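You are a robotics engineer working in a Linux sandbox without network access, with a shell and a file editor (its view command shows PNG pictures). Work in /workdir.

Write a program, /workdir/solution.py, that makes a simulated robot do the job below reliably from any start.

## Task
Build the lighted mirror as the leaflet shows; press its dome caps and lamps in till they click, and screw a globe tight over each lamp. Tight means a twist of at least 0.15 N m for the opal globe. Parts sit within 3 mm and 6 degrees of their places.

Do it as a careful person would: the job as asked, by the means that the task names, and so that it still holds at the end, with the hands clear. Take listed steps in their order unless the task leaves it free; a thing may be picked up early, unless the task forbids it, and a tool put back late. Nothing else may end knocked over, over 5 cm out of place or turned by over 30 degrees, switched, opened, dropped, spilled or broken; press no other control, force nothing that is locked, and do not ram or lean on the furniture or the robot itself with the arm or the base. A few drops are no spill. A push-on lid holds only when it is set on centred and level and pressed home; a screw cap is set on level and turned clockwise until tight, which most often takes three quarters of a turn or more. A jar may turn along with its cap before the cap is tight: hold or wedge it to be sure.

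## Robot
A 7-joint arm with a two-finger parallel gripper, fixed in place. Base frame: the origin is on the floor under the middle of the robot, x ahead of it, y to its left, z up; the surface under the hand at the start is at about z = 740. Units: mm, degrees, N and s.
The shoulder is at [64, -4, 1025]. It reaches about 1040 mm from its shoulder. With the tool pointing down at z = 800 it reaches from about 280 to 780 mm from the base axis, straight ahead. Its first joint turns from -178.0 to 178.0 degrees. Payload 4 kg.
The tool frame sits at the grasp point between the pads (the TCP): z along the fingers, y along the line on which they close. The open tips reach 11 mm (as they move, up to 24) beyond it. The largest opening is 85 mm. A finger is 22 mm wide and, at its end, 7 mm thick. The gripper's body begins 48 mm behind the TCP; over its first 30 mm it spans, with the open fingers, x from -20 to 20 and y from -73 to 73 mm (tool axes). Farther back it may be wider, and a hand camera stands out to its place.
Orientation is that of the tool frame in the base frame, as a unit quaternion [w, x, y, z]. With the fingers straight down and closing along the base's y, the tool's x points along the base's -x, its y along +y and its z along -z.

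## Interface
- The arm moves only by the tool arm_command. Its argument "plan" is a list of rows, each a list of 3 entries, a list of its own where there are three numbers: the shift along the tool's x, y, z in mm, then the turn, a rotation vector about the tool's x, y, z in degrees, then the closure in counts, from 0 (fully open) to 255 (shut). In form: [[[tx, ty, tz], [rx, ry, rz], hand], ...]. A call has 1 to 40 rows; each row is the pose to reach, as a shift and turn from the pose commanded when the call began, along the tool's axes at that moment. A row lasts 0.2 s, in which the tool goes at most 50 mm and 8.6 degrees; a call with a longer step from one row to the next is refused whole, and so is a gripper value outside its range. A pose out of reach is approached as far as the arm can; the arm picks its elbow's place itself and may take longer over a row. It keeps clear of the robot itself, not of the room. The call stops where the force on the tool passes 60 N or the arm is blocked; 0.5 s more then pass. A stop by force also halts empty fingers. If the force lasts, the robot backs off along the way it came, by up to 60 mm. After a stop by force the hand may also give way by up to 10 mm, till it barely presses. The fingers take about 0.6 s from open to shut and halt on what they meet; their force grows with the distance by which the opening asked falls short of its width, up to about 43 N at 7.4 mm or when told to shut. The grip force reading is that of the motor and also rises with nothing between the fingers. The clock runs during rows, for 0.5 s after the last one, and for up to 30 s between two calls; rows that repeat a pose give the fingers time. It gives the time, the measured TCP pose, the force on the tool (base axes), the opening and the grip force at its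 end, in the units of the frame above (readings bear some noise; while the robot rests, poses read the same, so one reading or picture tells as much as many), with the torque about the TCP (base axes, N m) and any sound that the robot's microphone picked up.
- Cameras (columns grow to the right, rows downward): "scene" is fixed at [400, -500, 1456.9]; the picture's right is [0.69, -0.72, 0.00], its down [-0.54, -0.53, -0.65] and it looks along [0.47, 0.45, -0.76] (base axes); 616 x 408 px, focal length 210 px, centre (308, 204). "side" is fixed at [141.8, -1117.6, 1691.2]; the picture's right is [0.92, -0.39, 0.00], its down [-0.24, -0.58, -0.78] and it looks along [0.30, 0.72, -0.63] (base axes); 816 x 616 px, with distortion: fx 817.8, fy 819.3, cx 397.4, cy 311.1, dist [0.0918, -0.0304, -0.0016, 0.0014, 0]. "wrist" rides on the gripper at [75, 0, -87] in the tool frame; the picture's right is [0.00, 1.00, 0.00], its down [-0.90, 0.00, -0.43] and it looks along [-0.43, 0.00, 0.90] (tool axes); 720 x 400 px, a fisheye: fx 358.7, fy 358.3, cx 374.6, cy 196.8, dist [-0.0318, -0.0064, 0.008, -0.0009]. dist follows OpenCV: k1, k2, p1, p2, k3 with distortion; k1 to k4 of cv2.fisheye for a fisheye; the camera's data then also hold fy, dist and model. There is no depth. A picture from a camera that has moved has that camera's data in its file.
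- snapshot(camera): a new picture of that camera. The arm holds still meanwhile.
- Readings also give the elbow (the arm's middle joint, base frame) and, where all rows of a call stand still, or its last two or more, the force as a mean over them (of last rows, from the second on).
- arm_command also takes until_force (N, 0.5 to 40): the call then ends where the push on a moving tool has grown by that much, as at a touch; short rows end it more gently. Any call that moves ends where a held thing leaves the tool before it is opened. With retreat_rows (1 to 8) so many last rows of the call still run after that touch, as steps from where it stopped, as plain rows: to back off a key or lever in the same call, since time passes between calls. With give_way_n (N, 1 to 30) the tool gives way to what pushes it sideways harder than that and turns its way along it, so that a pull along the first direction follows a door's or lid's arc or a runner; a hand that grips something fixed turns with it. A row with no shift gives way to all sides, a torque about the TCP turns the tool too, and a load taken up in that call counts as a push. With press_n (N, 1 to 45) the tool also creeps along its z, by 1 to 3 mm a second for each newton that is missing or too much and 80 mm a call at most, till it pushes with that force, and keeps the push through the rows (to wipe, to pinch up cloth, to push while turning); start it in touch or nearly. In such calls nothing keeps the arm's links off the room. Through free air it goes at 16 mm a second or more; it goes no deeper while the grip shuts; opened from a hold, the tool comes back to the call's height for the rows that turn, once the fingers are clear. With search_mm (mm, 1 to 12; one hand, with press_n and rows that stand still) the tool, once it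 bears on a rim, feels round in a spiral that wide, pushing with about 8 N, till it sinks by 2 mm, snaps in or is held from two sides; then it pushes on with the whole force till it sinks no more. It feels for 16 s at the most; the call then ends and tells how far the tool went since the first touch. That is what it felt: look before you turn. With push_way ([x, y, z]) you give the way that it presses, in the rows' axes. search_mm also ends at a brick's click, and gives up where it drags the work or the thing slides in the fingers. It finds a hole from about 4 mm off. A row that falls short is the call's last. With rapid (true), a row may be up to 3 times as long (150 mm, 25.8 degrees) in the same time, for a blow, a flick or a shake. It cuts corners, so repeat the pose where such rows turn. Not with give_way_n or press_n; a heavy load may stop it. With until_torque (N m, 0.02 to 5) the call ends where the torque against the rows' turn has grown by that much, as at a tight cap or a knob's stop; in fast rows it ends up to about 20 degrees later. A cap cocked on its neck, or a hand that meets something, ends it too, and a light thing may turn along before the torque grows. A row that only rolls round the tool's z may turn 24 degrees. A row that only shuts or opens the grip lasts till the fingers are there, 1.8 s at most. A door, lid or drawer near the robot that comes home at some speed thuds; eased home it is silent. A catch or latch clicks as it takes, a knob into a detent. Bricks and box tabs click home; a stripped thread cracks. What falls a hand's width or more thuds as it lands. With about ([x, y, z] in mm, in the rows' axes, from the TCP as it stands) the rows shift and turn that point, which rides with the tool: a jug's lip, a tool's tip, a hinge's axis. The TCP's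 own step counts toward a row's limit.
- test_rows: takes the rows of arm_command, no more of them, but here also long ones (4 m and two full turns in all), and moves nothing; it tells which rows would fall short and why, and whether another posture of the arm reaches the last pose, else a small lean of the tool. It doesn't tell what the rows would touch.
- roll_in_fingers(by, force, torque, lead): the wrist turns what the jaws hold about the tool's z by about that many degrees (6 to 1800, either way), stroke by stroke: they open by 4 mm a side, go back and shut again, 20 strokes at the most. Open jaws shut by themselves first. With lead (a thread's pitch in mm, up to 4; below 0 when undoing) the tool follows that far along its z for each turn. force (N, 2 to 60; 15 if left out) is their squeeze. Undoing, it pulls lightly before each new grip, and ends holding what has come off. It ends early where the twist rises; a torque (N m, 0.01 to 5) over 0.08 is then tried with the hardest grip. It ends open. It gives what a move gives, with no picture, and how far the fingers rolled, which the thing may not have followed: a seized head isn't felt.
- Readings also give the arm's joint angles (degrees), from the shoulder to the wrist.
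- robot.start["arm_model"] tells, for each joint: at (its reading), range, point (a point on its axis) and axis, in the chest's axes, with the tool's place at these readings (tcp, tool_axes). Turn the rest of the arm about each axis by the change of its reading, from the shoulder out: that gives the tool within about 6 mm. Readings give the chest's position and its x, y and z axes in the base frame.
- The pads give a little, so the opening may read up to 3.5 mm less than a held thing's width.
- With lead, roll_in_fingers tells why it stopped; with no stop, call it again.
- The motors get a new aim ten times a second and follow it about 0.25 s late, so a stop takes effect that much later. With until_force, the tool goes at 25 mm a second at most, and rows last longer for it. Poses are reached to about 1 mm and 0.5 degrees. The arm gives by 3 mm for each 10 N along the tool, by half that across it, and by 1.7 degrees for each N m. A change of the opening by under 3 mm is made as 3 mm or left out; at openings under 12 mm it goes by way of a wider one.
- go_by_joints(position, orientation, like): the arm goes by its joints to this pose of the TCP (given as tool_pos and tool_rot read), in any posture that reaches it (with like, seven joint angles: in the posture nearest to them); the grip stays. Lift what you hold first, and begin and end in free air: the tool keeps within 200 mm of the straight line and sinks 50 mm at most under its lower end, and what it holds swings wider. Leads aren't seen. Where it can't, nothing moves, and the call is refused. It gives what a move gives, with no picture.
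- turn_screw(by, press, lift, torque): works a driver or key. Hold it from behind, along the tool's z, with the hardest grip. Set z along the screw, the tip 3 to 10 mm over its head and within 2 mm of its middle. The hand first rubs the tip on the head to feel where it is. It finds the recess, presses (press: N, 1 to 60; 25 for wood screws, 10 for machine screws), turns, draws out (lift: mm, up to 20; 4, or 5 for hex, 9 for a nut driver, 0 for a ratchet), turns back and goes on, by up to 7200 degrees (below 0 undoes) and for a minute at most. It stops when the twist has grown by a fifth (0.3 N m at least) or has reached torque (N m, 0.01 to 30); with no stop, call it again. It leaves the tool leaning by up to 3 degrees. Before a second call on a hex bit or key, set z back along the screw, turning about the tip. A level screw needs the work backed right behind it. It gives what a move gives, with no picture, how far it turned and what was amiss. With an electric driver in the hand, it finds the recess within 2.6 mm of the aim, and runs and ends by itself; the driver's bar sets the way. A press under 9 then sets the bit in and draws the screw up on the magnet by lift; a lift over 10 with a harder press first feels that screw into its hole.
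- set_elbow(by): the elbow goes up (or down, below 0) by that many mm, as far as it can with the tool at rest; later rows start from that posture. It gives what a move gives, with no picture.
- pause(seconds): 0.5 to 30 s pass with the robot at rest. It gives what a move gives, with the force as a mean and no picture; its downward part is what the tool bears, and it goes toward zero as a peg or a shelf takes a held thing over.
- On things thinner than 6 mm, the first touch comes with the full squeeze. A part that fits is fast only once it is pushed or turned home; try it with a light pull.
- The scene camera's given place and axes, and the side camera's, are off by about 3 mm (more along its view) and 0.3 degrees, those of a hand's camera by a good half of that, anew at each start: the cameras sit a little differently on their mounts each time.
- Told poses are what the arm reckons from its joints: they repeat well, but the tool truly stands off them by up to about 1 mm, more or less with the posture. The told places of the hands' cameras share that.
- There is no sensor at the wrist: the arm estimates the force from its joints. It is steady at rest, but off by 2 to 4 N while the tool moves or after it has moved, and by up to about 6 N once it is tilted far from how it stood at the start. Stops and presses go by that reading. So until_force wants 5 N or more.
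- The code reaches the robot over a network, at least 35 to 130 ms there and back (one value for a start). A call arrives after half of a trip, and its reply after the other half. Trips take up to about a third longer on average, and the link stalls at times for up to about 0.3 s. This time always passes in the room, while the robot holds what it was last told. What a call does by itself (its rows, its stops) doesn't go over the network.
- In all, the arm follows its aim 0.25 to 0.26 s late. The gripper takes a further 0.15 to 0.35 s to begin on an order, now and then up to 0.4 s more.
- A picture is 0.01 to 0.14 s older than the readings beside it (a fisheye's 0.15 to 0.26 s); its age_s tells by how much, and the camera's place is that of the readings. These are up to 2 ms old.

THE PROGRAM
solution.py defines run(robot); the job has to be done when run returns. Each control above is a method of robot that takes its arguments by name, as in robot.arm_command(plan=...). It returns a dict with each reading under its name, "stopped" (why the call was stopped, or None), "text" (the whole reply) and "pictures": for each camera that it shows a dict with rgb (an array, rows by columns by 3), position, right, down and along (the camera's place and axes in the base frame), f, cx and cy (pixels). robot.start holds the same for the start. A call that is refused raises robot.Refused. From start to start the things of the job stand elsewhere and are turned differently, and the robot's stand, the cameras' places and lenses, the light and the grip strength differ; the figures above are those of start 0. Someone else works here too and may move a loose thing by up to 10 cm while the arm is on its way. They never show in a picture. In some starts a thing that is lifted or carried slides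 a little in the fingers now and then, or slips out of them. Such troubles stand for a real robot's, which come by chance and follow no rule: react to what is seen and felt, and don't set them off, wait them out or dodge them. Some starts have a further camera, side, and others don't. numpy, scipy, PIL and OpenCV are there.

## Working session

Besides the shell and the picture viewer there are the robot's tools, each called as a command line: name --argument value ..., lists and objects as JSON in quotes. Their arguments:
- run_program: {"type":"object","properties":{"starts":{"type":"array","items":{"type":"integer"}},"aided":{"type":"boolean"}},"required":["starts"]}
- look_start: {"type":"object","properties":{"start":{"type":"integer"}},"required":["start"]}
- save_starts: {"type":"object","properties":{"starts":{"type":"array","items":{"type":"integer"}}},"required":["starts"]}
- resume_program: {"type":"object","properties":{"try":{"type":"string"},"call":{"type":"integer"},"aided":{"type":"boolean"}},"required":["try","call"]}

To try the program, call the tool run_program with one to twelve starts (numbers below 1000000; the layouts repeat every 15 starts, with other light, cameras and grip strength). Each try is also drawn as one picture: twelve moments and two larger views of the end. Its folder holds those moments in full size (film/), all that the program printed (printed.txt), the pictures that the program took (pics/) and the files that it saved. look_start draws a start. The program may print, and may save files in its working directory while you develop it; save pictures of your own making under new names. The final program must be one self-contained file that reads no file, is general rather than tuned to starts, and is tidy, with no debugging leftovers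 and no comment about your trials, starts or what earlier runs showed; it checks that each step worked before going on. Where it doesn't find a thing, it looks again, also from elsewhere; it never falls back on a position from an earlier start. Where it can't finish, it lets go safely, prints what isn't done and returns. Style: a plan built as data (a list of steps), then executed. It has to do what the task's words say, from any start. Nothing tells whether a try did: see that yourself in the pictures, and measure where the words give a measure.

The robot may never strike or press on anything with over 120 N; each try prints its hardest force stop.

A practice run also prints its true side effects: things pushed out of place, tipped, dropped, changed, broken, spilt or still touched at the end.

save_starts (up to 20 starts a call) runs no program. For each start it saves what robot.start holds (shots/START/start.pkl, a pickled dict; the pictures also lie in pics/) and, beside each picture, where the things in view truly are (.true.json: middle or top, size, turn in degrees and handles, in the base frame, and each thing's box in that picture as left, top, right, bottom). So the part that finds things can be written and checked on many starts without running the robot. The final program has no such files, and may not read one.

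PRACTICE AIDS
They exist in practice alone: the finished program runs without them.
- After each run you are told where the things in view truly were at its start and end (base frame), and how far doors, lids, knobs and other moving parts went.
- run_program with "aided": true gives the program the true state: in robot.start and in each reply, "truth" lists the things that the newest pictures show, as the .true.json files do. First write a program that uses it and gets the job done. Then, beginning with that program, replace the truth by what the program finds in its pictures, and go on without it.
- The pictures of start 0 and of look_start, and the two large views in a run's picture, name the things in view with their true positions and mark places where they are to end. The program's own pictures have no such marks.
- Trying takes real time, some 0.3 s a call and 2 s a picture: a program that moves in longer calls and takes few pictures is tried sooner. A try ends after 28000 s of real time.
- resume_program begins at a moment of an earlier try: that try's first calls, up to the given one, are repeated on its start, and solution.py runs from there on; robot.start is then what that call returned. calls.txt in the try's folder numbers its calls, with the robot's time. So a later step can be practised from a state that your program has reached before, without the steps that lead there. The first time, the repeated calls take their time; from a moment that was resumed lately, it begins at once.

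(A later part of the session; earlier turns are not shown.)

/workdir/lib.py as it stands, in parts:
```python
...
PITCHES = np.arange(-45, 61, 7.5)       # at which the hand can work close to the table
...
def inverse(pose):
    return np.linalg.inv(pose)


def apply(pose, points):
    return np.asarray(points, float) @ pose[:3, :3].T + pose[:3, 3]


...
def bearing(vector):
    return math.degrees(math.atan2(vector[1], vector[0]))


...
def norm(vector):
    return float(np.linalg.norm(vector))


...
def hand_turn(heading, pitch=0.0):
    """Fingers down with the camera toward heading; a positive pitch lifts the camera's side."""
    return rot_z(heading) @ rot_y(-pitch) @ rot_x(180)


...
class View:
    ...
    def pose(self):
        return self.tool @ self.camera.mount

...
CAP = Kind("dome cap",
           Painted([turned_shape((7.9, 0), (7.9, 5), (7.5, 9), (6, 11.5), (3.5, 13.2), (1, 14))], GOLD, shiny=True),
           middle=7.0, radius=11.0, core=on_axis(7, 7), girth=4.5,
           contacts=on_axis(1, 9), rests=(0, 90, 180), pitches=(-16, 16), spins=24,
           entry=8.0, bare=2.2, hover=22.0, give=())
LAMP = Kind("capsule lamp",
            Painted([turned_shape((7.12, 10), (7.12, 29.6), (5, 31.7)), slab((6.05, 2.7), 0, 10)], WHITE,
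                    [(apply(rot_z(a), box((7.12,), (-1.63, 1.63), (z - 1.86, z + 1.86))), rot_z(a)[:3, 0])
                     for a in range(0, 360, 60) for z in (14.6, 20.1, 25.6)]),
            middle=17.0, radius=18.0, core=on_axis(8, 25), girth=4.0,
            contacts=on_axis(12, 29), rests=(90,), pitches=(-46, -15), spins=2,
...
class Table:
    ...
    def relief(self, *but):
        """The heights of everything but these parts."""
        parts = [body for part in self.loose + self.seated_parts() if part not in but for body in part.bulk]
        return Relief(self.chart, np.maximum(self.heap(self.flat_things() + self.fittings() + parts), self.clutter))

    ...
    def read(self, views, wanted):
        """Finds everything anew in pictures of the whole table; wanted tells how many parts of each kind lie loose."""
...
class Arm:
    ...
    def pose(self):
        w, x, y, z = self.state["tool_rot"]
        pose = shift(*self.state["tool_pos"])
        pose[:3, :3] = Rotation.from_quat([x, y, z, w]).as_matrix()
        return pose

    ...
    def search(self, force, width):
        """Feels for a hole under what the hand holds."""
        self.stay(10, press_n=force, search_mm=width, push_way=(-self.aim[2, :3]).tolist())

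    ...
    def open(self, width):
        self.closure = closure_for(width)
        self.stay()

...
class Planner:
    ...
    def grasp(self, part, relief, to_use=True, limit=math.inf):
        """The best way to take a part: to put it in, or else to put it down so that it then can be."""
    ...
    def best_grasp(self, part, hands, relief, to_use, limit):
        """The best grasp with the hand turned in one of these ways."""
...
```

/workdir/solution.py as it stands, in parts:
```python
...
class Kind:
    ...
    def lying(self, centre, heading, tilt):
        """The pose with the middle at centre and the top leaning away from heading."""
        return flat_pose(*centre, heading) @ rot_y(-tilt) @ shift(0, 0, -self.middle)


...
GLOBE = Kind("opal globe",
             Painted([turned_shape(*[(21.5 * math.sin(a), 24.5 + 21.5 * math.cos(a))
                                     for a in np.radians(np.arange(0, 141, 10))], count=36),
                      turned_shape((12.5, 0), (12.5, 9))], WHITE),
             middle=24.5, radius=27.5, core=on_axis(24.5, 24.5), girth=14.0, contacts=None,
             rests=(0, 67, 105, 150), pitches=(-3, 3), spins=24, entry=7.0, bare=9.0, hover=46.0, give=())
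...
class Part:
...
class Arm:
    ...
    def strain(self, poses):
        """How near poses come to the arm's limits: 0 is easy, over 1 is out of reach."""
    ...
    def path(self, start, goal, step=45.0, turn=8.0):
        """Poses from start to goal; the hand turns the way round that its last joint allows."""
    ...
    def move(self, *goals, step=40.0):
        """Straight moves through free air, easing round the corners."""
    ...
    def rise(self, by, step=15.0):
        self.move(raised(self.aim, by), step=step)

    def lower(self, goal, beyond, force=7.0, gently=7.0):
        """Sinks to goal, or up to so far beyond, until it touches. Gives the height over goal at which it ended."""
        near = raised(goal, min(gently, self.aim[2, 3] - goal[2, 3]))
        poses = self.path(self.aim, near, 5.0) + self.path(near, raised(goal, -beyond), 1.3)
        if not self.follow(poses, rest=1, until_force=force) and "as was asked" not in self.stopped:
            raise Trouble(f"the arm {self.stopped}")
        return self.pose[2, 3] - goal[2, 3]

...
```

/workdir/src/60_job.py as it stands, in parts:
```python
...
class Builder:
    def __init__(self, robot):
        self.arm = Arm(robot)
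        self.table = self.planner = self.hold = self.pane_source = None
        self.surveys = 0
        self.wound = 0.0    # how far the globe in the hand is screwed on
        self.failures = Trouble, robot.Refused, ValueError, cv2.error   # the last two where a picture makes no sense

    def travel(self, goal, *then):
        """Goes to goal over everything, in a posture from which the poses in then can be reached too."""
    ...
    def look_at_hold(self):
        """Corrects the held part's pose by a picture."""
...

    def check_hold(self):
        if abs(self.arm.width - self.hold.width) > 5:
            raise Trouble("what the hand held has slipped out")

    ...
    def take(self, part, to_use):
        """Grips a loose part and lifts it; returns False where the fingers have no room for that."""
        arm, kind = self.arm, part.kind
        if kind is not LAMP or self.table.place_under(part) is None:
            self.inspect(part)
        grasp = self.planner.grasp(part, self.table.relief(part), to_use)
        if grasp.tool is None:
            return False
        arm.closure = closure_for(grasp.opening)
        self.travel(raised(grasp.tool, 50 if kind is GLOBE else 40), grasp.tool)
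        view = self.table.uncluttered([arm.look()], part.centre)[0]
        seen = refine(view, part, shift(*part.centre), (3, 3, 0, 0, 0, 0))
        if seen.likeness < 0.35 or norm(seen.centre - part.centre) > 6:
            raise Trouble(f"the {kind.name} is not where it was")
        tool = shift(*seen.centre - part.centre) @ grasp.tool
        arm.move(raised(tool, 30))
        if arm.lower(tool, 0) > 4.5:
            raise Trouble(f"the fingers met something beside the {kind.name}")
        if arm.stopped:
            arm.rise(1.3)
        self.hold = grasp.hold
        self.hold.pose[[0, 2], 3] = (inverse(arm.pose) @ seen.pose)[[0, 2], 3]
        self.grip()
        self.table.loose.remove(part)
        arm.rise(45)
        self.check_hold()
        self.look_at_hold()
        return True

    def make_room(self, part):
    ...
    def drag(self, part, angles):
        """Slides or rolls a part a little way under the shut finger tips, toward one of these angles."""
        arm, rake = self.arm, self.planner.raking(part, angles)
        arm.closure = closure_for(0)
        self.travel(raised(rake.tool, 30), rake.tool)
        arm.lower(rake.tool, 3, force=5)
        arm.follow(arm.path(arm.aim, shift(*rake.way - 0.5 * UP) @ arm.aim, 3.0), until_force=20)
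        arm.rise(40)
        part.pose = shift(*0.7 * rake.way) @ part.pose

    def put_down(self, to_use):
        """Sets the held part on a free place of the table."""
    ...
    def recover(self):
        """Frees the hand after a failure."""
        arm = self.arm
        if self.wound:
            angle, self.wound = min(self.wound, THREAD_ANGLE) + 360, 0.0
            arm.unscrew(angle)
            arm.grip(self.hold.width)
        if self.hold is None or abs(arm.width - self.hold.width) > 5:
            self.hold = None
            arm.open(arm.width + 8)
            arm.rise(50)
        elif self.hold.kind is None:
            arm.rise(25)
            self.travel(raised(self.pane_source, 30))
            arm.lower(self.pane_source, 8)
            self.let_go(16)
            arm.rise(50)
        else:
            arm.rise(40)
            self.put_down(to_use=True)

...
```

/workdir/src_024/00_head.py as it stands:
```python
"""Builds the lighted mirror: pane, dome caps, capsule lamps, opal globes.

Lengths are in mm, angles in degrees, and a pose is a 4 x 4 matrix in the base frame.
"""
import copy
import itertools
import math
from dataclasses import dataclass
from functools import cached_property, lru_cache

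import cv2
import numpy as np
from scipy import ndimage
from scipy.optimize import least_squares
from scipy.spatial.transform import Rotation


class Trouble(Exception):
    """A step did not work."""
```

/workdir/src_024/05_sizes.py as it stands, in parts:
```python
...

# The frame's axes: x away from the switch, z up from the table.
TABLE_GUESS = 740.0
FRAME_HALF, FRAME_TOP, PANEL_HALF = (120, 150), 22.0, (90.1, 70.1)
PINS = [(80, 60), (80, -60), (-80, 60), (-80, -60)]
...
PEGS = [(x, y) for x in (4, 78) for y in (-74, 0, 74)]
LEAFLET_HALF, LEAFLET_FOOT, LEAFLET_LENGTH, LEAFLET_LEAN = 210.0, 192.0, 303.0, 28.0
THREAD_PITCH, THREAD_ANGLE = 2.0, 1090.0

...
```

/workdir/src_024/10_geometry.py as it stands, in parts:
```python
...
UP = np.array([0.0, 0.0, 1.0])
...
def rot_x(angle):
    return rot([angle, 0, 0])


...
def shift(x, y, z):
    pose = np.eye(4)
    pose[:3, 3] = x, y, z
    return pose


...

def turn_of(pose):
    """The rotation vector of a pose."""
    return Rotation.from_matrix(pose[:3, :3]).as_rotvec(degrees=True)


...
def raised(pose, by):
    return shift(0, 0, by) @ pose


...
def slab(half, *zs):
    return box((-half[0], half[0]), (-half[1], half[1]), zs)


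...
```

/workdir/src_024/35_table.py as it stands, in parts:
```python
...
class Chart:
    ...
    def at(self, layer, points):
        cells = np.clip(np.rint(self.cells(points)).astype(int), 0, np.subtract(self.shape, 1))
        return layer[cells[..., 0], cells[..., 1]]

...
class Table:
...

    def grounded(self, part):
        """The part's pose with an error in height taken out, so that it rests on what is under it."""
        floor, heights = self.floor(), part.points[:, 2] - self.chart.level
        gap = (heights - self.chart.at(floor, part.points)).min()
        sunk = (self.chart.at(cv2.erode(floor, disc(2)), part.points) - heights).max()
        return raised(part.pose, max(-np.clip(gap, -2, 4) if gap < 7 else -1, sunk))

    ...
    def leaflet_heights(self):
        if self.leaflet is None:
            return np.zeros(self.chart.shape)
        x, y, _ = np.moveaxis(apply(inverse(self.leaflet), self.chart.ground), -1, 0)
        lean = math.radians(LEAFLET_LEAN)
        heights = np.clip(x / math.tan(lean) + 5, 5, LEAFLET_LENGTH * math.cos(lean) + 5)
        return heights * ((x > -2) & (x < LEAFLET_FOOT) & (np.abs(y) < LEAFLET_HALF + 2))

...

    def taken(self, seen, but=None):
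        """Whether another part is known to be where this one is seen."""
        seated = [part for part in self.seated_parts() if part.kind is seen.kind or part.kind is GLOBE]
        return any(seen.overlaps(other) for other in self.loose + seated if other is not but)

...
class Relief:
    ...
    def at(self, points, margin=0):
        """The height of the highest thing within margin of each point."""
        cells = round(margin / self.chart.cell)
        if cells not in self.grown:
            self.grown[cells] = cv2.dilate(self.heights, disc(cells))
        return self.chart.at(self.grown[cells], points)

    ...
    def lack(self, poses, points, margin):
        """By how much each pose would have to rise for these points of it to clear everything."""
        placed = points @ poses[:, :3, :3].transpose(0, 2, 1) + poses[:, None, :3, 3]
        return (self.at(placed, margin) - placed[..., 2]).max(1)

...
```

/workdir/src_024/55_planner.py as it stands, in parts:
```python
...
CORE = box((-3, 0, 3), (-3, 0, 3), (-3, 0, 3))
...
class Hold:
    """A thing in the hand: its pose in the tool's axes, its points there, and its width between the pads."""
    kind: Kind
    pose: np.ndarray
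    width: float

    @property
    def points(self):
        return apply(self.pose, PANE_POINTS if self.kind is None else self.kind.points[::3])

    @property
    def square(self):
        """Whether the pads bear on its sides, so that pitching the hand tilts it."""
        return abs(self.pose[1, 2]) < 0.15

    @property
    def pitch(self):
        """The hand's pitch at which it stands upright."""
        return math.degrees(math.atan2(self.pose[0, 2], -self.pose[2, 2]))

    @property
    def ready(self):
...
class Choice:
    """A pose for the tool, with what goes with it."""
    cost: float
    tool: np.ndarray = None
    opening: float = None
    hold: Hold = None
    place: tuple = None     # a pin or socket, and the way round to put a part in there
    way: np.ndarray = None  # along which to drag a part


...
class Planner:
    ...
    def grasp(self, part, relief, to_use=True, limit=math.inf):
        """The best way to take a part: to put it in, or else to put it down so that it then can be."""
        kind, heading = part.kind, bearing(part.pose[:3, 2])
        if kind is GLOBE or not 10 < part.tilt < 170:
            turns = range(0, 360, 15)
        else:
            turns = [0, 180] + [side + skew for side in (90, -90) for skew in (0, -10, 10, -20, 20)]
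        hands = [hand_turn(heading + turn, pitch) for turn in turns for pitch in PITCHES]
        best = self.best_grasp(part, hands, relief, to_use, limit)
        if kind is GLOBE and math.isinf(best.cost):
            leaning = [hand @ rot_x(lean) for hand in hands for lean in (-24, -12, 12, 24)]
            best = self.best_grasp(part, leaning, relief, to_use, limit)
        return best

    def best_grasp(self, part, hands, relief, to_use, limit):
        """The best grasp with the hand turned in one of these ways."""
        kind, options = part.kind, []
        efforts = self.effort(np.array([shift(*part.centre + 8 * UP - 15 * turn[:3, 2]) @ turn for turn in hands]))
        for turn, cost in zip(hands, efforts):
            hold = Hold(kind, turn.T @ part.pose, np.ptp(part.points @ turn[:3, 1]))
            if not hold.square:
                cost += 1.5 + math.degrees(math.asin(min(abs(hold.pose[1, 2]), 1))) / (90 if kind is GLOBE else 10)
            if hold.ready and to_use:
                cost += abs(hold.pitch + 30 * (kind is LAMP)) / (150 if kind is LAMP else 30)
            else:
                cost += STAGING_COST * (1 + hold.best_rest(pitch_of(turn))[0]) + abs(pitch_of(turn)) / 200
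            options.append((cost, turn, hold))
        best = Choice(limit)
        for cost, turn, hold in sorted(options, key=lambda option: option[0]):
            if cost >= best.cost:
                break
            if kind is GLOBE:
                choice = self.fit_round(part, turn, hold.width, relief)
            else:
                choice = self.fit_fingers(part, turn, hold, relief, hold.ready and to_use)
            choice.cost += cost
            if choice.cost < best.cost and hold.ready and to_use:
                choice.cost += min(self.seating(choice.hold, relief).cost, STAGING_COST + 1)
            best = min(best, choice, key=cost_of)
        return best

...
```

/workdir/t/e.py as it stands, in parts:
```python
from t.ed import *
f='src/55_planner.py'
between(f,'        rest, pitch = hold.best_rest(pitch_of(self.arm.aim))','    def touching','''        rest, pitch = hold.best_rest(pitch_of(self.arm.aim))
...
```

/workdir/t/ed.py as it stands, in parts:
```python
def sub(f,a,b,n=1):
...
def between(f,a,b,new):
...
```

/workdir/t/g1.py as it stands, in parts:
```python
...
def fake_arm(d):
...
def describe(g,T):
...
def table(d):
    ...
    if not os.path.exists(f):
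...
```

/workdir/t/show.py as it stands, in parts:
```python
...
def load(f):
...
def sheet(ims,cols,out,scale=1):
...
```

View /workdir/v/a.png

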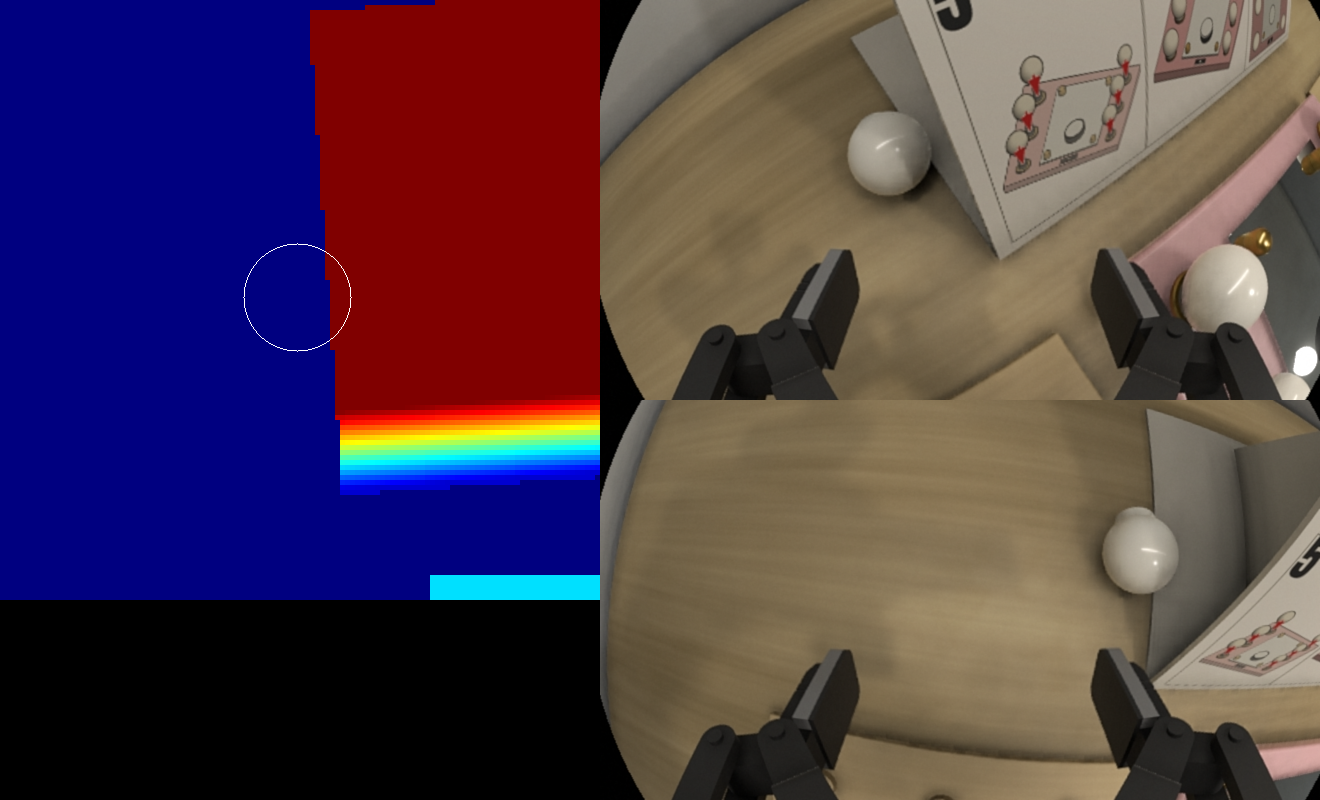

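```bash
cd /workdir; for s in 208 213; do grep -E "^(= grasp|= inspected|= rake|!!!|= table)" runs/025_start$s/log.txt | grep -B2 -A3 -E "grasp 1[0-9]\." | cut -c1-150; done; echo; grep -h -A14 -E "^= grasp .*skew -?[6-9][0-9]" runs/02[1235]_*/log.txt | grep -E "^(= grasp|!!! TROUBLE)" | cut -c1-40 | awk '/grasp/{n++} /TROUBLE/{t++} END{print n,t}'
cat > t/g8.py <<'P'
from t.g1 import *
for d,c in (('runs/025_start208',(261,291)),('runs/025_start213',(107,332))):
    T=table(d); a=fake_arm(d); P=Planner(a,T); I=inverse(T.frame)
    print([(p.kind.name[-4:],apply(I,p.centre).round().tolist(),round(bearing((I@p.pose)[:3,2]))) for p in T.loose if p.kind is not CAP],(I@T.leaflet)[:2,3],(I@T.rack)[:2,3])
    p=min(T.loose,key=lambda p:norm(apply(I,p.centre)[:2]-c)); h=bearing(p.pose[:3,2])
    hands=[hand_turn(h+t,q) for t in (0,180) for q in PITCHES]
    for r in (T.relief(p),T.relief(*[q for q in T.loose if q.kind is LAMP]),T.relief(*T.loose)): print(describe(P.best_grasp(p,hands,r,True,math.inf),T),'|',describe(P.grasp(p,r),T))
P
timeout 500 python3 -m t.g8
```

```text
= grasp 2.17 at [-165.7 -247.8   24.2] head 31 pitch 52 open 32 hold [-2.18  0.   24.93] alpha -38.6 skew 0.0 roll 19.0 True
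= inspected capsule lamp [266.  286.    7.4] tilt 91.6 like 0.96 dTRUE [ 0.3 -1.5  0.4] tilt 90 yaw -24.0
= grasp 12.61 at [261.5 291.5  24.9] head 137 pitch -44 open 51 hold [ 7.38 -1.14 17.32] alpha -139.6 skew -69.9 roll 30.1 False
!!! TROUBLE what the hand held has slipped out
= table [ 564.9 -111.2  740. ] [('dome cap', 0, 0), ('capsule lamp', 4, 4), ('opal globe', 6, 6)] [] mount [ 74.2    2.47 -88.59] weak []
= inspected capsule lamp [251.1 287.4   7.4] tilt 91.2 like 1.00 dTRUE [ 2.1 -1.1  0.4] tilt 90 yaw -118.0
--
= grasp 2.14 at [-163.3 -249.    24.2] head 30 pitch 52 open 32 hold [-2.1   0.   24.86] alpha -39.2 skew 0.0 roll -23.7 True
= inspected capsule lamp [-73.1 281.9  15.3] tilt 91.0 like 0.95 dTRUE [ 0.  -1.   0.3] tilt 90 yaw 6.0
= grasp 13.86 at [-82.  283.4  31.9] head -2 pitch 0 open 37 hold [ 9.    1.05 16.58] alpha 95.6 skew 80.0 roll -13.7 False
= inspected capsule lamp [-145.3 -239.5    7.3] tilt 90.8 like 0.91 dTRUE [-1.1 -1.   0.3] tilt 90 yaw -50.0
= grasp 2.02 at [-158.3 -250.9   25.7] head 41 pitch 44 open 32 hold [-0.78  0.   25.26] alpha -45.8 skew 0.0 roll -35.8 True
= inspected capsule lamp [104.  162.4   7.7] tilt 92.6 like 0.83 dTRUE [-1.1  0.4  0.7] tilt 90 yaw 98.0
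= grasp 12.17 at [105.4 165.   26. ] head 77 pitch 14 open 50 hold [-7.5  -0.89 16.93] alpha -82.5 skew -69.8 roll -12.1 False
!!! TROUBLE the arm stopped in row 5: the held thing left the tool; the commanded pose is now the measured one
= table [ 563.3 -111.3  740. ] [('dome cap', 0, 0), ('capsule lamp', 1, 1), ('opal globe', 6, 6)] [] mount [ 74.2    2.47 -88.59] weak []
= inspected capsule lamp [ 70.5 235.4  15.2] tilt 90.4 like 0.91 dTRUE [0.8 1.2 0.2] tilt 90 yaw 151.0
= grasp 2.00 at [-225.9 -156.6   24.2] head -123 pitch 52 open 32 hold [-2.12  0.   24.88] alpha -38.9 skew -0.0 roll 17.4 True
= inspected capsule lamp [107.5 334.2  15.2] tilt 90.5 like 0.87 dTRUE [1.  0.6 0.2] tilt 90 yaw -88.0
= grasp 12.06 at [107.4 332.5  32. ] head 113 pitch 0 open 50 hold [ 1.5   0.72 16.75] alpha -91.5 skew 70.0 roll -1.5 False
!!! TROUBLE the arm stopped in row 17: the held thing left the tool; the commanded pose is now the measured one
= table [ 649.2 -151.9  740. ] [('dome cap', 0, 0), ('capsule lamp', 2, 2), ('opal globe', 6, 6)] [] mount [ 75.74  -1.5  -88.07] weak []
= inspected capsule lamp [-217.  -156.9    7.2] tilt 90.4 like 0.99 dTRUE [-0.5  1.3  0.2] tilt 90 yaw -127.0
--
= grasp 2.04 at [-229.6 -154.5   24.2] head -123 pitch 52 open 32 hold [-2.13 -0.   24.89] alpha -38.8 skew 0.0 roll 27.6 True
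= inspected capsule lamp [-73.  334.9  15.1] tilt 90.1 like 0.95 dTRUE [0.3 1.2 0.1] tilt 90 yaw 4.0
= grasp 14.61 at [-82.  335.5  31.9] head -11 pitch 0 open 50 hold [ 9.   -1.1  16.77] alpha -90.7 skew -80.0 roll 19.8 False
= inspected capsule lamp [-237.9 -170.7    7.4] tilt 91.5 like 0.96 dTRUE [1.1 1.  0.4] tilt 90 yaw -20.0
= grasp 2.23 at [-230.5 -153.8   24.2] head -113 pitch 52 open 32 hold [-2.15 -0.   24.9 ] alpha -39.0 skew -0.0 roll 22.8 True
= inspected opal globe [ 34.4 365.1  32.5] tilt 0.0 like 0.99 dTRUE [ 0.2 -0.1  1.5] tilt 0 yaw -90.0

92 15
[('lobe', [33.0, 302.0, 32.0], 0), ('lobe', [9.0, 466.0, 24.0], 0), ('lobe', [112.0, 254.0, 32.0], 0), ('lobe', [191.0, 324.0, 21.0], 3), ('lobe', [32.0, 377.0, 29.0], 69), ('lobe', [-78.0, 208.0, 32.0], 0), ('lamp', [192.0, 411.0, 8.0], 30), ('lamp', [265.0, 286.0, 7.0], -113), ('lamp', [-113.0, 285.0, 7.0], 86), ('lamp', [103.0, 402.0, 15.0], -40), ('lamp', [-75.0, 281.0, 15.0], -81), ('lamp', [106.0, 159.0, 7.0], 4)] [191.43   2.66] [-52.58 300.22]
NONE | c 12.81 head 137 pitch -37 open 51 sq 0 alpha -126 rdy 0 in-tool [ 6.8 -1.2 18.4]
NONE | c 12.81 head 137 pitch -37 open 51 sq 0 alpha -126 rdy 0 in-tool [ 6.8 -1.2 18.4]
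NONE | c 12.54 head -2 pitch 52 open 43 sq 0 alpha -36 rdy 0 in-tool [-7.3  1.2 17.6]
[('lobe', [42.0, 477.0, 24.0], 0), ('lobe', [-262.0, 163.0, 24.0], 0), ('lobe', [29.0, 290.0, 32.0], 0), ('lobe', [35.0, 364.0, 32.0], 0), ('lobe', [-243.0, 252.0, 24.0], 0), ('lobe', [293.0, 232.0, 23.0], -178), ('lamp', [-75.0, 334.0, 15.0], 91), ('lamp', [-127.0, 272.0, 7.0], 34), ('lamp', [-109.0, 380.0, 8.0], -78), ('lamp', [-145.0, 384.0, 7.0], 61), ('lamp', [-67.0, 449.0, 7.0], 115), ('lamp', [107.0, 333.0, 15.0], 4)] [158.83 -21.86] [-56.74 296.37]
c 4.80 head 4 pitch 0 open 32 sq 1 alpha 89 rdy 0 in-tool [-2.   0.  23.8] | c 4.80 head 4 pitch 0 open 32 sq 1 alpha 89 rdy 0 in-tool [-2.   0.  23.8]
c 4.80 head 4 pitch 0 open 32 sq 1 alpha 89 rdy 0 in-tool [-2.   0.  23.8] | c 4.80 head 4 pitch 0 open 32 sq 1 alpha 89 rdy 0 in-tool [-2.   0.  23.8]
c 4.80 head 4 pitch 0 open 32 sq 1 alpha 89 rdy 0 in-tool [-2.   0.  23.8] | c 4.80 head 4 pitch 0 open 32 sq 1 alpha 89 rdy 0 in-tool [-2.   0.  23.8]
```

```bash
cd /workdir; timeout 100 python3 - <<'P'
import re,glob
R=[]
for f in sorted(glob.glob('runs/02[1235]_*/log.txt')+glob.glob('runs/01[56]_*/log.txt')):
    L=open(f).read().splitlines(); kind=None
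    for i,l in enumerate(L):
        if l.startswith('= inspected'): kind=l.split()[3]; ins=l
        m=re.match(r'= grasp ([\d.]+) .*pitch (-?\d+) open (\d+) hold \[(.*?)\] alpha \S+ skew (\S+)',l)
        if m and abs(float(m.group(5)))>30 and kind!='globe':
            res='ok'; ws=[]
            for k in L[i+1:]:
                w=re.search(r' w ([\d.]+) ',k)
                if w and (not ws or ws[-1]!=w.group(1)): ws.append(w.group(1))
                if k.startswith('!!! TROUBLE'): res=k[12:50]; break
                if k.startswith(('= inspected','= grasp')): break
            R.append((kind,abs(round(float(m.group(5)))),int(m.group(2)),round(float(m.group(4).split()[0])),f[5:16],res,' '.join(ws[:4])))
for r in sorted(R): print(*r)
P
```

```text
lamp 66 0 -8 016_start11 the fingers met something beside the c 50.4
lamp 69 0 2 023_start72 ok 85.1 50.5 33.1 46.4
lamp 70 -44 3 016_start12 ok 51.3 32.3 47.3 85.1
lamp 70 -44 3 021_start42 what the hand held has slipped out 51.3 25.7
lamp 70 -44 5 022_start57 ok 50.3 32.4 46.8 84.6
lamp 70 -44 7 025_start20 what the hand held has slipped out 85.1 51.1 22.3
lamp 70 -37 7 022_start58 what the hand held has slipped out 51.1 25.6
lamp 70 -37 7 023_start58 the capsule lamp is not where it was 51.1
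lamp 70 -22 8 022_start57 ok 43.7 33.1 47.6 85.0
lamp 70 -7 -5 025_start21 ok 49.9 32.5 46.8 85.2
lamp 70 -7 7 023_start47 ok 50.4 31.9 46.4 46.9
lamp 70 -7 7 023_start68 ok 50.9 32.0 46.4 85.1
lamp 70 -7 8 023_start58 ok 85.1 51.1 32.5 46.7
lamp 70 -7 8 023_start63 ok 51.1 31.9 46.5 85.2
lamp 70 -7 10 023_start72 what the hand held has slipped out 37.6 25.5
lamp 70 0 -9 016_start2/ the capsule lamp is not where it was 51.1
lamp 70 0 -6 022_start59 ok 50.7 31.9 46.4 85.1
lamp 70 0 -4 022_start54 ok 51.2 31.7 47.2 85.1
lamp 70 0 -4 023_start56 ok 51.2 31.6 47.2 85.2
lamp 70 0 2 022_start48 ok 51.2 32.0 46.4 85.2
lamp 70 0 2 022_start59 ok 50.4 31.9 46.4 85.1
lamp 70 0 2 025_start20 ok 50.9 31.9 46.4 85.1
lamp 70 0 2 025_start21 the arm stopped in row 17: the held th 50.3 31.4 16.3
lamp 70 0 4 022_start54 ok 50.4 31.7 46.4 85.1
lamp 70 0 4 022_start58 ok 51.1 31.9 46.4 85.1
lamp 70 0 8 021_start42 what the hand held has slipped out 42.9 25.9
lamp 70 0 8 022_start47 ok 50.4 31.9 46.4 85.1
lamp 70 0 9 023_start63 what the hand held has slipped out 51.1 25.7
lamp 70 0 9 023_start72 what the hand held has slipped out 51.3 25.1
lamp 70 7 -7 025_start20 ok 50.5 31.5 46.4 85.1
lamp 70 7 -5 023_start46 ok 50.5 32.3 32.0 46.9
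lamp 70 7 -4 022_start46 the arm stopped in row 5: the held thi 52.5 31.7 19.5
lamp 70 7 -4 023_start58 ok 51.1 32.9 47.1 85.1
lamp 70 7 5 022_start55 ok 51.1 32.0 46.8 85.1
lamp 70 7 5 025_start20 ok 50.4 32.0 46.8 85.2
lamp 70 7 7 016_start10 ok 52.0 33.2 48.0 85.2
lamp 70 7 10 023_start58 ok 50.4 32.5 46.7 85.1
lamp 70 14 -8 022_start46 what the hand held has slipped out 51.2 21.1
lamp 70 14 -8 023_start46 what the hand held has slipped out 50.5 21.1
lamp 70 14 -8 025_start20 the arm stopped in row 5: the held thi 85.1 51.1 32.0 21.2
lamp 70 14 -6 025_start21 ok 51.2 32.0 46.8 85.2
lamp 70 14 -5 023_start60 ok 50.4 31.8 46.9 85.0
lamp 70 14 -5 025_start21 ok 50.9 32.0 46.4 85.1
lamp 70 14 -2 023_start56 ok 51.2 32.4 46.8 85.2
lamp 70 14 5 023_start52 ok 51.3 32.3 47.9 84.7
lamp 70 14 7 023_start52 what the hand held has slipped out 51.3 25.8
lamp 70 22 -4 022_start57 ok 50.3 32.0 46.8 85.0
lamp 70 22 -4 023_start63 the arm stopped in row 11: the held th 51.1 31.9 21.1
lamp 70 22 -4 023_start72 ok 50.9 32.3 47.1 85.1
lamp 70 29 -5 022_start54 ok 51.2 32.0 46.7 85.1
lamp 70 29 -4 025_start21 ok 51.3 31.9 46.7 85.3
lamp 70 37 -5 022_start58 ok 52.1 33.2 48.1 85.1
lamp 70 44 -3 022_start58 what the hand held has slipped out 52.1 19.9
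lamp 70 52 -5 022_start58 what the hand held has slipped out 52.1 23.2
lamp 80 -44 5 023_start66 ok 51.3 32.4 46.7 84.9
lamp 80 -22 5 023_start63 ok 51.1 33.2 47.7 85.2
lamp 80 -22 9 022_start50 ok 43.3 32.3 46.8 85.3
lamp 80 -22 9 022_start58 ok 37.6 32.9 47.1 85.1
lamp 80 -14 6 022_start58 ok 51.1 33.2 47.7 85.1
lamp 80 -14 7 023_start47 ok 38.5 32.3 47.3 85.1
lamp 80 -14 9 022_start59 ok 38.4 32.5 47.1 85.1
lamp 80 -7 10 023_start63 what the hand held has slipped out 42.8 25.1
lamp 80 0 -6 025_start21 ok 51.1 32.5 46.8 84.9
lamp 80 0 9 022_start48 ok 51.2 32.4 46.8 84.8
lamp 80 0 9 023_start65 ok 50.5 31.9 46.4 85.3
lamp 80 0 9 025_start20 ok 37.6 32.8 46.8 84.8
lamp 80 0 9 025_start20 ok 50.4 32.3 46.9 47.3
lamp 80 0 9 025_start21 ok 51.1 32.6 47.4 85.1
lamp 80 7 -10 021_start43 ok 51.1 32.8 47.2 85.2
lamp 80 7 -10 022_start50 ok 51.2 32.1 46.8 85.3
lamp 80 7 -8 016_start10 ok 51.2 32.8 47.2 47.5
lamp 80 7 -5 016_start1/ ok 51.1 32.5 47.1 85.1
lamp 80 7 10 021_start40 ok 51.2 32.8 47.5 85.2
lamp 84 0 6 016_start13 ok 51.2 32.3 46.7 84.8
lamp 86 0 8 021_start43 ok 50.4 32.5 46.8 84.8
lamp 88 -7 -10 015_start5/ ok 41.6 32.0 45.6 85.1
lamp 88 0 3 021_start30 ok 50.4 31.9 45.9 84.8
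lamp 89 -29 7 021_start43 ok 42.0 32.0 45.6 85.2
lamp 89 -22 4 021_start41 ok 50.3 32.0 46.0 84.6
lamp 89 -22 7 021_start35 ok 42.0 31.9 46.1 84.7
lamp 89 -22 9 015_start5/ ok 49.9 32.0 45.6 85.1
lamp 89 -14 -5 021_start44 ok 50.3 32.0 46.0 84.6
lamp 89 -14 9 021_start42 ok 49.1 32.1 45.9 84.8
lamp 89 -7 8 016_start13 ok 36.8 32.0 46.1 84.8
lamp 89 0 -9 021_start35 ok 50.5 31.9 46.1 84.7
lamp 89 0 -6 016_start4/ ok 50.4 31.9 46.0 85.3
lamp 89 0 -4 015_start4/ ok 50.0 31.9 45.6 85.3
lamp 89 0 -3 021_start41 ok 50.3 32.0 46.0 84.6
lamp 89 0 2 015_start0/ ok 50.0 31.9 45.6 85.1
lamp 89 0 2 016_start1/ ok 49.2 31.9 46.0 85.1
lamp 89 0 3 015_start3/ ok 49.9 31.9 45.6 85.2
lamp 89 0 3 015_start9/ ok 50.0 32.0 46.0 84.8
lamp 89 0 3 015_start9/ ok 50.4 32.0 46.0 84.8
lamp 89 0 3 016_start10 ok 49.2 32.0 46.0 84.8
lamp 89 0 3 016_start13 ok 49.3 32.0 45.6 46.1
lamp 89 0 3 021_start33 ok 49.9 32.0 45.5 85.1
lamp 89 0 3 021_start39 ok 50.5 32.0 46.0 84.8
lamp 89 0 3 021_start40 ok 50.0 32.0 46.0 84.8
lamp 89 7 -2 015_start0/ ok 50.0 31.9 45.6 85.1
lamp 89 7 -2 015_start1/ ok 50.0 31.9 46.0 85.1
lamp 89 7 4 016_start3/ ok 85.2 50.4 31.9 46.1
lamp 89 14 -5 021_start41 ok 50.3 32.0 46.0 84.6
lamp 89 14 -3 015_start0/ ok 50.0 31.9 45.6 85.1
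lamp 89 14 -3 015_start14 ok 50.4 32.0 46.0 84.8
lamp 89 14 -3 016_start14 ok 49.2 32.0 46.0 84.8
lamp 89 14 -3 021_start30 ok 50.1 31.9 45.9 85.1
lamp 89 14 -3 021_start40 ok 42.5 32.0 46.0 84.8
lamp 89 22 -4 015_start12 ok 49.9 32.3 31.9 46.0
lamp 89 22 -4 016_start12 ok 49.3 31.9 46.0 84.7
lamp 89 29 -4 021_start39 ok 50.0 32.0 46.0 84.8
lamp 89 29 -2 016_start2/ ok 50.4 31.9 46.0 84.7
lamp 89 29 -2 021_start32 ok 50.4 32.0 46.1 84.8
lamp 89 37 -3 016_start13 ok 37.6 32.0 46.1 84.8
lamp 90 -22 4 016_start4/ ok 49.1 31.9 46.0 85.3
lamp 90 -7 -8 015_start4/ ok 36.3 31.9 46.0 85.3
lamp 90 -7 -4 015_start4/ ok 50.0 31.9 45.6 85.3
lamp 90 0 -3 021_start44 ok 49.1 32.0 45.6 85.0
lamp 90 0 3 015_start9/ ok 49.2 32.0 46.0 84.8
lamp 90 0 3 016_start14 ok 50.0 32.4 46.0 84.8
lamp 90 0 3 021_start39 ok 49.2 32.0 46.0 84.8
lamp 90 0 3 021_start43 ok 50.4 32.0 45.6 85.2
lamp 90 0 3 021_start44 ok 49.1 32.0 46.0 84.6
lamp 90 0 8 016_start3/ ok 49.9 31.9 46.1 85.2
lamp 90 0 9 015_start6/ ok 49.3 32.0 46.1 85.0
lamp 90 0 9 016_start6/ ok 50.0 32.4 46.1 85.0
lamp 90 0 9 021_start33 ok 49.2 32.0 45.5 85.1
lamp 90 14 -3 021_start30 ok 50.4 31.9 45.6 85.1
lamp 90 22 -4 021_start42 ok 49.1 32.1 45.9 84.8
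lamp 90 29 -4 015_start9/ ok 49.2 32.0 46.0 84.8
lamp 90 29 -2 016_start8/ ok 50.2 32.0 45.9 84.8
lamp 90 37 -6 021_start43 ok 50.0 32.0 45.6 85.2
```

```bash
cd /workdir
python3 - <<'P'
import sys; sys.path.insert(0,'t')
from ed import *
sub('src/05_sizes.py',"LEAFLET_HALF, LEAFLET_FOOT, LEAFLET_LENGTH, LEAFLET_LEAN = 210.0, 192.0, 303.0, 28.0\n","LEAFLET_HALF, LEAFLET_FOOT, LEAFLET_LENGTH, LEAFLET_LEAN, LEAFLET_THICK = 210.0, 192.0, 303.0, 28.0, 5.0\n")
sub('src/35_table.py',"heights = np.clip(x / math.tan(lean) + 5, 5, LEAFLET_LENGTH * math.cos(lean) + 5)","heights = np.clip(x / math.tan(lean), 0, LEAFLET_LENGTH * math.cos(lean)) + LEAFLET_THICK")
sub('src/35_table.py','''    def grounded(self, part):''','''    def undercut(self, relief):
        """A relief in which the leaflet is hollow."""
        heights = np.where(self.leaflet_heights() > 0, np.float32(LEAFLET_THICK), relief.heights - self.chart.level)
        return Undercut(self.chart, heights.astype(np.float32), self.leaflet)

    def grounded(self, part):''')
sub('src/35_table.py','''    def taken(self, seen, but=None):''','''    def beside_leaflet(self, point):
        return self.leaflet is not None and bool(self.chart.at(self.leaflet_heights(), point + CORE * 20).any())

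    def taken(self, seen, but=None):''')
sub('src/35_table.py','''        placed = points @ poses[:, :3, :3].transpose(0, 2, 1) + poses[:, None, :3, 3]
''','''        placed = apply_each(poses, points)
''')
open('src/35_table.py','a').write('''

class Undercut(Relief):
    """A relief for a hand that comes and goes along its own axis, and so can reach in under the leaflet's sheet."""

    WAY, DEPTH = 60.0, 35.0

    def __init__(self, chart, heights, leaflet):
        super().__init__(chart, heights)
        self.to_leaflet = inverse(leaflet)

    def lack(self, poses, points, margin):
        lack, lean = super().lack(poses, points, margin), math.radians(LEAFLET_LEAN)
        for back in np.linspace(0, self.WAY, 5):
            x, y, z = np.moveaxis(apply_each(self.to_leaflet @ poses @ shift(0, 0, -back), points), -1, 0)
            depth, behind = LEAFLET_HALF + 2 + margin - np.abs(y), x * math.cos(lean) - z * math.sin(lean)
            within = (depth > 0) & (behind > -margin - 3) & (x < LEAFLET_FOOT + margin)
            hollow = (depth < self.DEPTH) & (behind > margin + 8) & (back < self.WAY)
            lack[(within & ~hollow).any(1)] = LEAFLET_LENGTH
        return lack
''')
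sub('src/10_geometry.py','''def turn_of(pose):''','''def apply_each(poses, points):
    return points @ poses[:, :3, :3].transpose(0, 2, 1) + poses[:, None, :3, 3]


def turn_of(pose):''')
sub('src/35_table.py',"point + CORE * 20","point + slab((50, 50), 0)")
between('src/55_planner.py',"        best = self.best_grasp(part, hands, relief, to_use, limit)\n","    def best_grasp(",'''        leaning = [hand @ rot_x(lean) for hand in hands for lean in (-24, -12, 12, 24) if kind is GLOBE]
        best = self.best_grasp(part, hands, relief, to_use, limit)
        if math.isinf(best.cost) and self.table.beside_leaflet(part.centre):
            best = self.best_grasp(part, hands, self.table.undercut(relief), False, limit)
            if best.tool is not None:
                return replace(best, way=-Undercut.WAY * best.tool[:3, 2])
        if math.isinf(best.cost) and leaning:
            best = self.best_grasp(part, leaning, relief, to_use, limit)
        return replace(best, way=UP * (50 if kind is GLOBE else 40))

''')
sub('src/00_head.py',"import dataclass","import dataclass, replace")
sub('src/55_planner.py',"way: np.ndarray = None  # along which to drag a part","way: np.ndarray = None  # along which to draw the hand back, or to drag a part")
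sub('src/55_planner.py','''            if not hold.square:
                cost += 1.5 + math.degrees(math.asin(min(abs(hold.pose[1, 2]), 1))) / (90 if kind is GLOBE else 10)
''','''            if not hold.square:     # pads on the ends of a cap or lamp hold it only where they meet them flat
                askew = math.degrees(math.asin(min(abs(hold.pose[1, 2]), 1)))
                cost += 1.5 + askew / 90 if kind is GLOBE else 9 + (90 - askew) / 4
''')
sub('src/60_job.py','''        self.failures =''','''        self.way_out = 45 * UP
        self.failures =''')
sub('src/60_job.py',"self.travel(raised(grasp.tool, 50 if kind is GLOBE else 40), grasp.tool)","self.travel(shift(*grasp.way) @ grasp.tool, grasp.tool)")
sub('src/60_job.py','''        arm.move(raised(tool, 30))
        if arm.lower(tool, 0) > 4.5:''','''        self.way_out = grasp.way
        arm.move(shift(*0.7 * grasp.way) @ tool)
        if arm.lower(tool, 0) > 4.5:''')
sub('src/60_job.py','''        arm.rise(45)
        self.check_hold()
        self.look_at_hold()
        return True
''','''        self.back_off()
        self.check_hold()
        self.look_at_hold()
        return True

    def back_off(self):
        """Draws the hand back the way it came."""
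        way, self.way_out = self.way_out, 45 * UP
        self.arm.move(shift(*way + 5 * UP) @ self.arm.aim, step=15)
''')
sub('src/60_job.py','''        if self.hold is None or abs(arm.width - self.hold.width) > 5:
            self.hold = None
            arm.open(arm.width + 8)
            arm.rise(50)
''','''        if not self.holding:
            self.hold = None
            arm.open(arm.width + 8)
            self.back_off()
''')
sub('src/60_job.py','''            arm.rise(40)
            self.put_down(to_use=True)''','''            self.back_off()
            self.put_down(to_use=True)''')
sub('src/60_job.py','''    def check_hold(self):
        if abs(self.arm.width - self.hold.width) > 5:
''','''    @property
    def holding(self):
        """Whether the opening fits what is to be held; a globe is wider over its neck."""
        return self.hold is not None and -5 < self.arm.width - self.hold.width < (7 if self.hold.kind is GLOBE else 5)

    def check_hold(self):
        if not self.holding:
''')
P
./mk.sh; cp final_024.py solution.py; cat > t/g9.py <<'P'
from t.g1 import *
T,L=pickle.load(open('t/case209.pk','rb')); K={k.name:k for k in(CAP,LAMP,GLOBE)}; T.seated={(K[n],at):v for (n,at),v in T.seated.items()}
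a=fake_arm('runs/025_start209'); P=Planner(a,T)
kind=K[sys.argv[1]]
for x in eval(sys.argv[2]):
  for y in eval(sys.argv[3]):
    for head,tilt in eval(sys.argv[4]):
        p=Part(kind,kind.lying(apply(T.leaflet,(x,y,21.5 if kind is GLOBE else 7.2)),head,tilt)); p.pose=T.grounded(p); T.loose=[p]; t=time.time()
        g=P.grasp(p,T.relief(p)); print(x,y,head,tilt,describe(g,T),g.tool is not None and (g.way.round(),round(math.degrees(math.asin(g.tool[2,1]))),round(float(a.strain(g.tool)),2)),'%.1fs'%(time.time()-t),flush=True)
P
timeout 550 python3 -m t.g9 "opal globe" "(20,50,78,120,170)" "(223,233,245,-233)" "[(200,67)]"
```

```text
20 223 200 67 c 14.78 head 127 pitch -37 open 67 sq 0 alpha -68 rdy 0 in-tool [-4.   3.   7.9] (array([ 0.,  0., 50.]), 0, 0.33) 0.4s
20 233 200 67 c 14.48 head -52 pitch 44 open 67 sq 0 alpha 76 rdy 0 in-tool [-0.  -3.   7.9] (array([ 0.,  0., 50.]), 0, 0.33) 0.1s
20 245 200 67 c 14.50 head 127 pitch -37 open 67 sq 0 alpha -68 rdy 0 in-tool [-0.   3.   7.9] (array([ 0.,  0., 50.]), 0, 0.41) 0.1s
20 -233 200 67 c 16.40 head 67 pitch 0 open 66 sq 0 alpha 81 rdy 0 in-tool [ 4.   2.6 14. ] (array([ 0.,  0., 50.]), 24, 0.55) 0.9s
50 223 200 67 NONE False 0.5s
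50 233 200 67 c 15.68 head 100 pitch -14 open 66 sq 0 alpha 27 rdy 0 in-tool [-4.   2.8 11. ] (array([ 0.,  0., 50.]), 12, 0.71) 0.6s
50 245 200 67 c 16.49 head 127 pitch -29 open 59 sq 0 alpha -61 rdy 0 in-tool [-4.   3.   7.9] (array([ 0.,  0., 50.]), 0, 0.71) 0.2s
50 -233 200 67 NONE False 0.3s
78 223 200 67 NONE False 0.4s
78 233 200 67 c 17.85 head -52 pitch 52 open 54 sq 0 alpha 83 rdy 0 in-tool [ 4.  -3.  13.9] (array([-27.,  39.,  37.]), 0, 0.76) 0.3s
78 245 200 67 c 17.11 head -52 pitch 59 open 67 sq 0 alpha 91 rdy 0 in-tool [-0.  -3.  13.9] (array([ 0.,  0., 50.]), 0, 0.82) 0.1s
78 -233 200 67 NONE False 0.3s
120 223 200 67 NONE False 0.4s
120 233 200 67 NONE False 0.5s
120 245 200 67 c 15.60 head -37 pitch 59 open 54 sq 0 alpha 109 rdy 0 in-tool [-0.  -2.8 11. ] (array([-40.,  33.,  30.]), 0, 0.55) 0.3s
120 -233 200 67 NONE False 0.2s
170 223 200 67 c 15.93 head -37 pitch 59 open 59 sq 0 alpha 109 rdy 0 in-tool [-0.  -2.8 11. ] (array([-40.,  33.,  30.]), 0, 0.87) 0.2s
170 233 200 67 c 15.80 head -37 pitch 59 open 67 sq 0 alpha 109 rdy 0 in-tool [-4.  -2.8  8. ] (array([-40.,  33.,  30.]), 0, 0.91) 0.2s
170 245 200 67 c 15.29 head -22 pitch 59 open 52 sq 0 alpha 119 rdy 0 in-tool [-4.  -1.9  8.2] (array([-47.,  22.,  30.]), 0, 0.46) 0.2s
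170 -233 200 67 NONE False 0.2s
```

```bash
cd /workdir; python3 - <<'P'
import sys; sys.path.insert(0,'t')
from ed import *
between('src/55_planner.py',"        hands = [hand_turn(heading + turn, pitch) for turn in turns for pitch in PITCHES]\n","    def best_grasp(",'''        leans = (-24, -12, 12, 24) if kind is GLOBE else (-10, 10)

        def hands(pitches, leans):
            return [hand_turn(heading + turn, pitch) @ rot_x(lean)
                    for turn in turns for pitch in pitches for lean in leans]

        best = self.best_grasp(part, hands(PITCHES, [0]), relief, to_use, limit)
        if math.isinf(best.cost) and kind is GLOBE:
            best = self.best_grasp(part, hands(PITCHES, leans), relief, to_use, limit)
        if math.isinf(best.cost) and self.table.beside_leaflet(part.centre):
            best = self.best_grasp(part, hands(LOW_PITCHES, [0, *leans]), self.table.undercut(relief), False, limit)
            return best if best.tool is None else replace(best, way=-Undercut.WAY * best.tool[:3, 2])
        return replace(best, way=UP * (50 if kind is GLOBE else 40))

''')
sub('src/05_sizes.py',"\n\n# The frame's axes","\nLOW_PITCHES = np.arange(45, 76, 7.5)    # at which it can reach in under something\n\n# The frame's axes")
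P
./mk.sh; cp final_024.py solution.py;  timeout 550 python3 -m t.g9 "opal globe" "(35,50,65,78,100,120,170)" "(223,233,-233)" "[(200,67)]"
```

```text
35 223 200 67 NONE False 1.1s
35 233 200 67 c 16.63 head 112 pitch -44 open 67 sq 0 alpha -45 rdy 0 in-tool [-0.   3.  13.9] (array([ 0.,  0., 50.]), 0, 0.96) 0.1s
35 -233 200 67 NONE False 0.5s
50 223 200 67 NONE False 0.6s
50 233 200 67 c 15.68 head 100 pitch -14 open 66 sq 0 alpha 27 rdy 0 in-tool [-4.   2.8 11. ] (array([ 0.,  0., 50.]), 12, 0.71) 0.7s
50 -233 200 67 NONE False 0.4s
65 223 200 67 NONE False 0.5s
65 233 200 67 c 16.65 head 102 pitch -22 open 66 sq 0 alpha 15 rdy 0 in-tool [-4.   2.8 14. ] (array([ 0.,  0., 50.]), 11, 0.89) 0.4s
65 -233 200 67 NONE False 0.4s
78 223 200 67 NONE False 0.6s
78 233 200 67 c 17.11 head 102 pitch -22 open 66 sq 0 alpha 15 rdy 0 in-tool [-4.   2.8 14. ] (array([ 0.,  0., 50.]), 11, 1.0) 0.4s
78 -233 200 67 NONE False 0.4s
100 223 200 67 NONE False 0.7s
100 233 200 67 c 17.33 head -62 pitch 52 open 58 sq 0 alpha 80 rdy 0 in-tool [-4.  -2.4 14.1] (array([-28.,  41.,  33.]), -14, 0.95) 1.1s
100 -233 200 67 NONE False 0.4s
120 223 200 67 c 17.58 head -43 pitch 59 open 53 sq 0 alpha 96 rdy 0 in-tool [-4.  -2.5  8.1] (array([-33.,  42.,  27.]), 12, 0.97) 0.8s
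120 233 200 67 c 16.72 head -41 pitch 67 open 59 sq 0 alpha 119 rdy 0 in-tool [-0.  -3.  13.9] (array([-41.,  37.,  22.]), -5, 0.57) 1.1s
120 -233 200 67 NONE False 0.4s
170 223 200 67 c 15.77 head -33 pitch 67 open 66 sq 0 alpha 116 rdy 0 in-tool [-0.  -2.5 14.1] (array([-44.,  34.,  22.]), 5, 0.76) 0.6s
170 233 200 67 c 15.21 head -32 pitch 59 open 66 sq 0 alpha 108 rdy 0 in-tool [ 0.  -2.4  8.1] (array([-41.,  33.,  29.]), 6, 0.87) 0.7s
170 -233 200 67 NONE False 0.3s
```

```bash
cd /workdir; ls runs | grep -E "^02[1235]" | tr '\n' ' '; cat > t/k1.py <<'P'
# cache the first reading of one run for each layout
from t.g1 import *
import re
by={}
for d in sorted(glob.glob('runs/02[1235]_start*')): by[int(d.split('start')[1])%15]=d
for k in sorted(by)[int(sys.argv[1])::2]:
    table(by[k]); print(k,by[k],flush=True)
P
(timeout 560 python3 -m t.k1 0 & timeout 560 python3 -m t.k1 1; wait)
```

```text
021_start30 021_start32 021_start33 021_start35 021_start37 021_start39 021_start40 021_start41 021_start42 021_start43 021_start44 022_start46 022_start47 022_start48 022_start50 022_start52 022_start54 022_start55 022_start56 022_start57 022_start58 022_start59 023_start46 023_start47 023_start52 023_start56 023_start58 023_start60 023_start63 023_start65 023_start66 023_start68 023_start72 025_start201 025_start205 025_start208 025_start209 025_start210 025_start211 025_start212 025_start213 025_start214 0 runs/025_start210
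1 runs/025_start211
3 runs/025_start213
2 runs/025_start212
5 runs/023_start65
4 runs/025_start214
7 runs/023_start52
6 runs/025_start201
9 runs/022_start54
8 runs/023_start68
11 runs/023_start56
13 runs/025_start208
10 runs/025_start205
12 runs/023_start72
14 runs/025_start209
```

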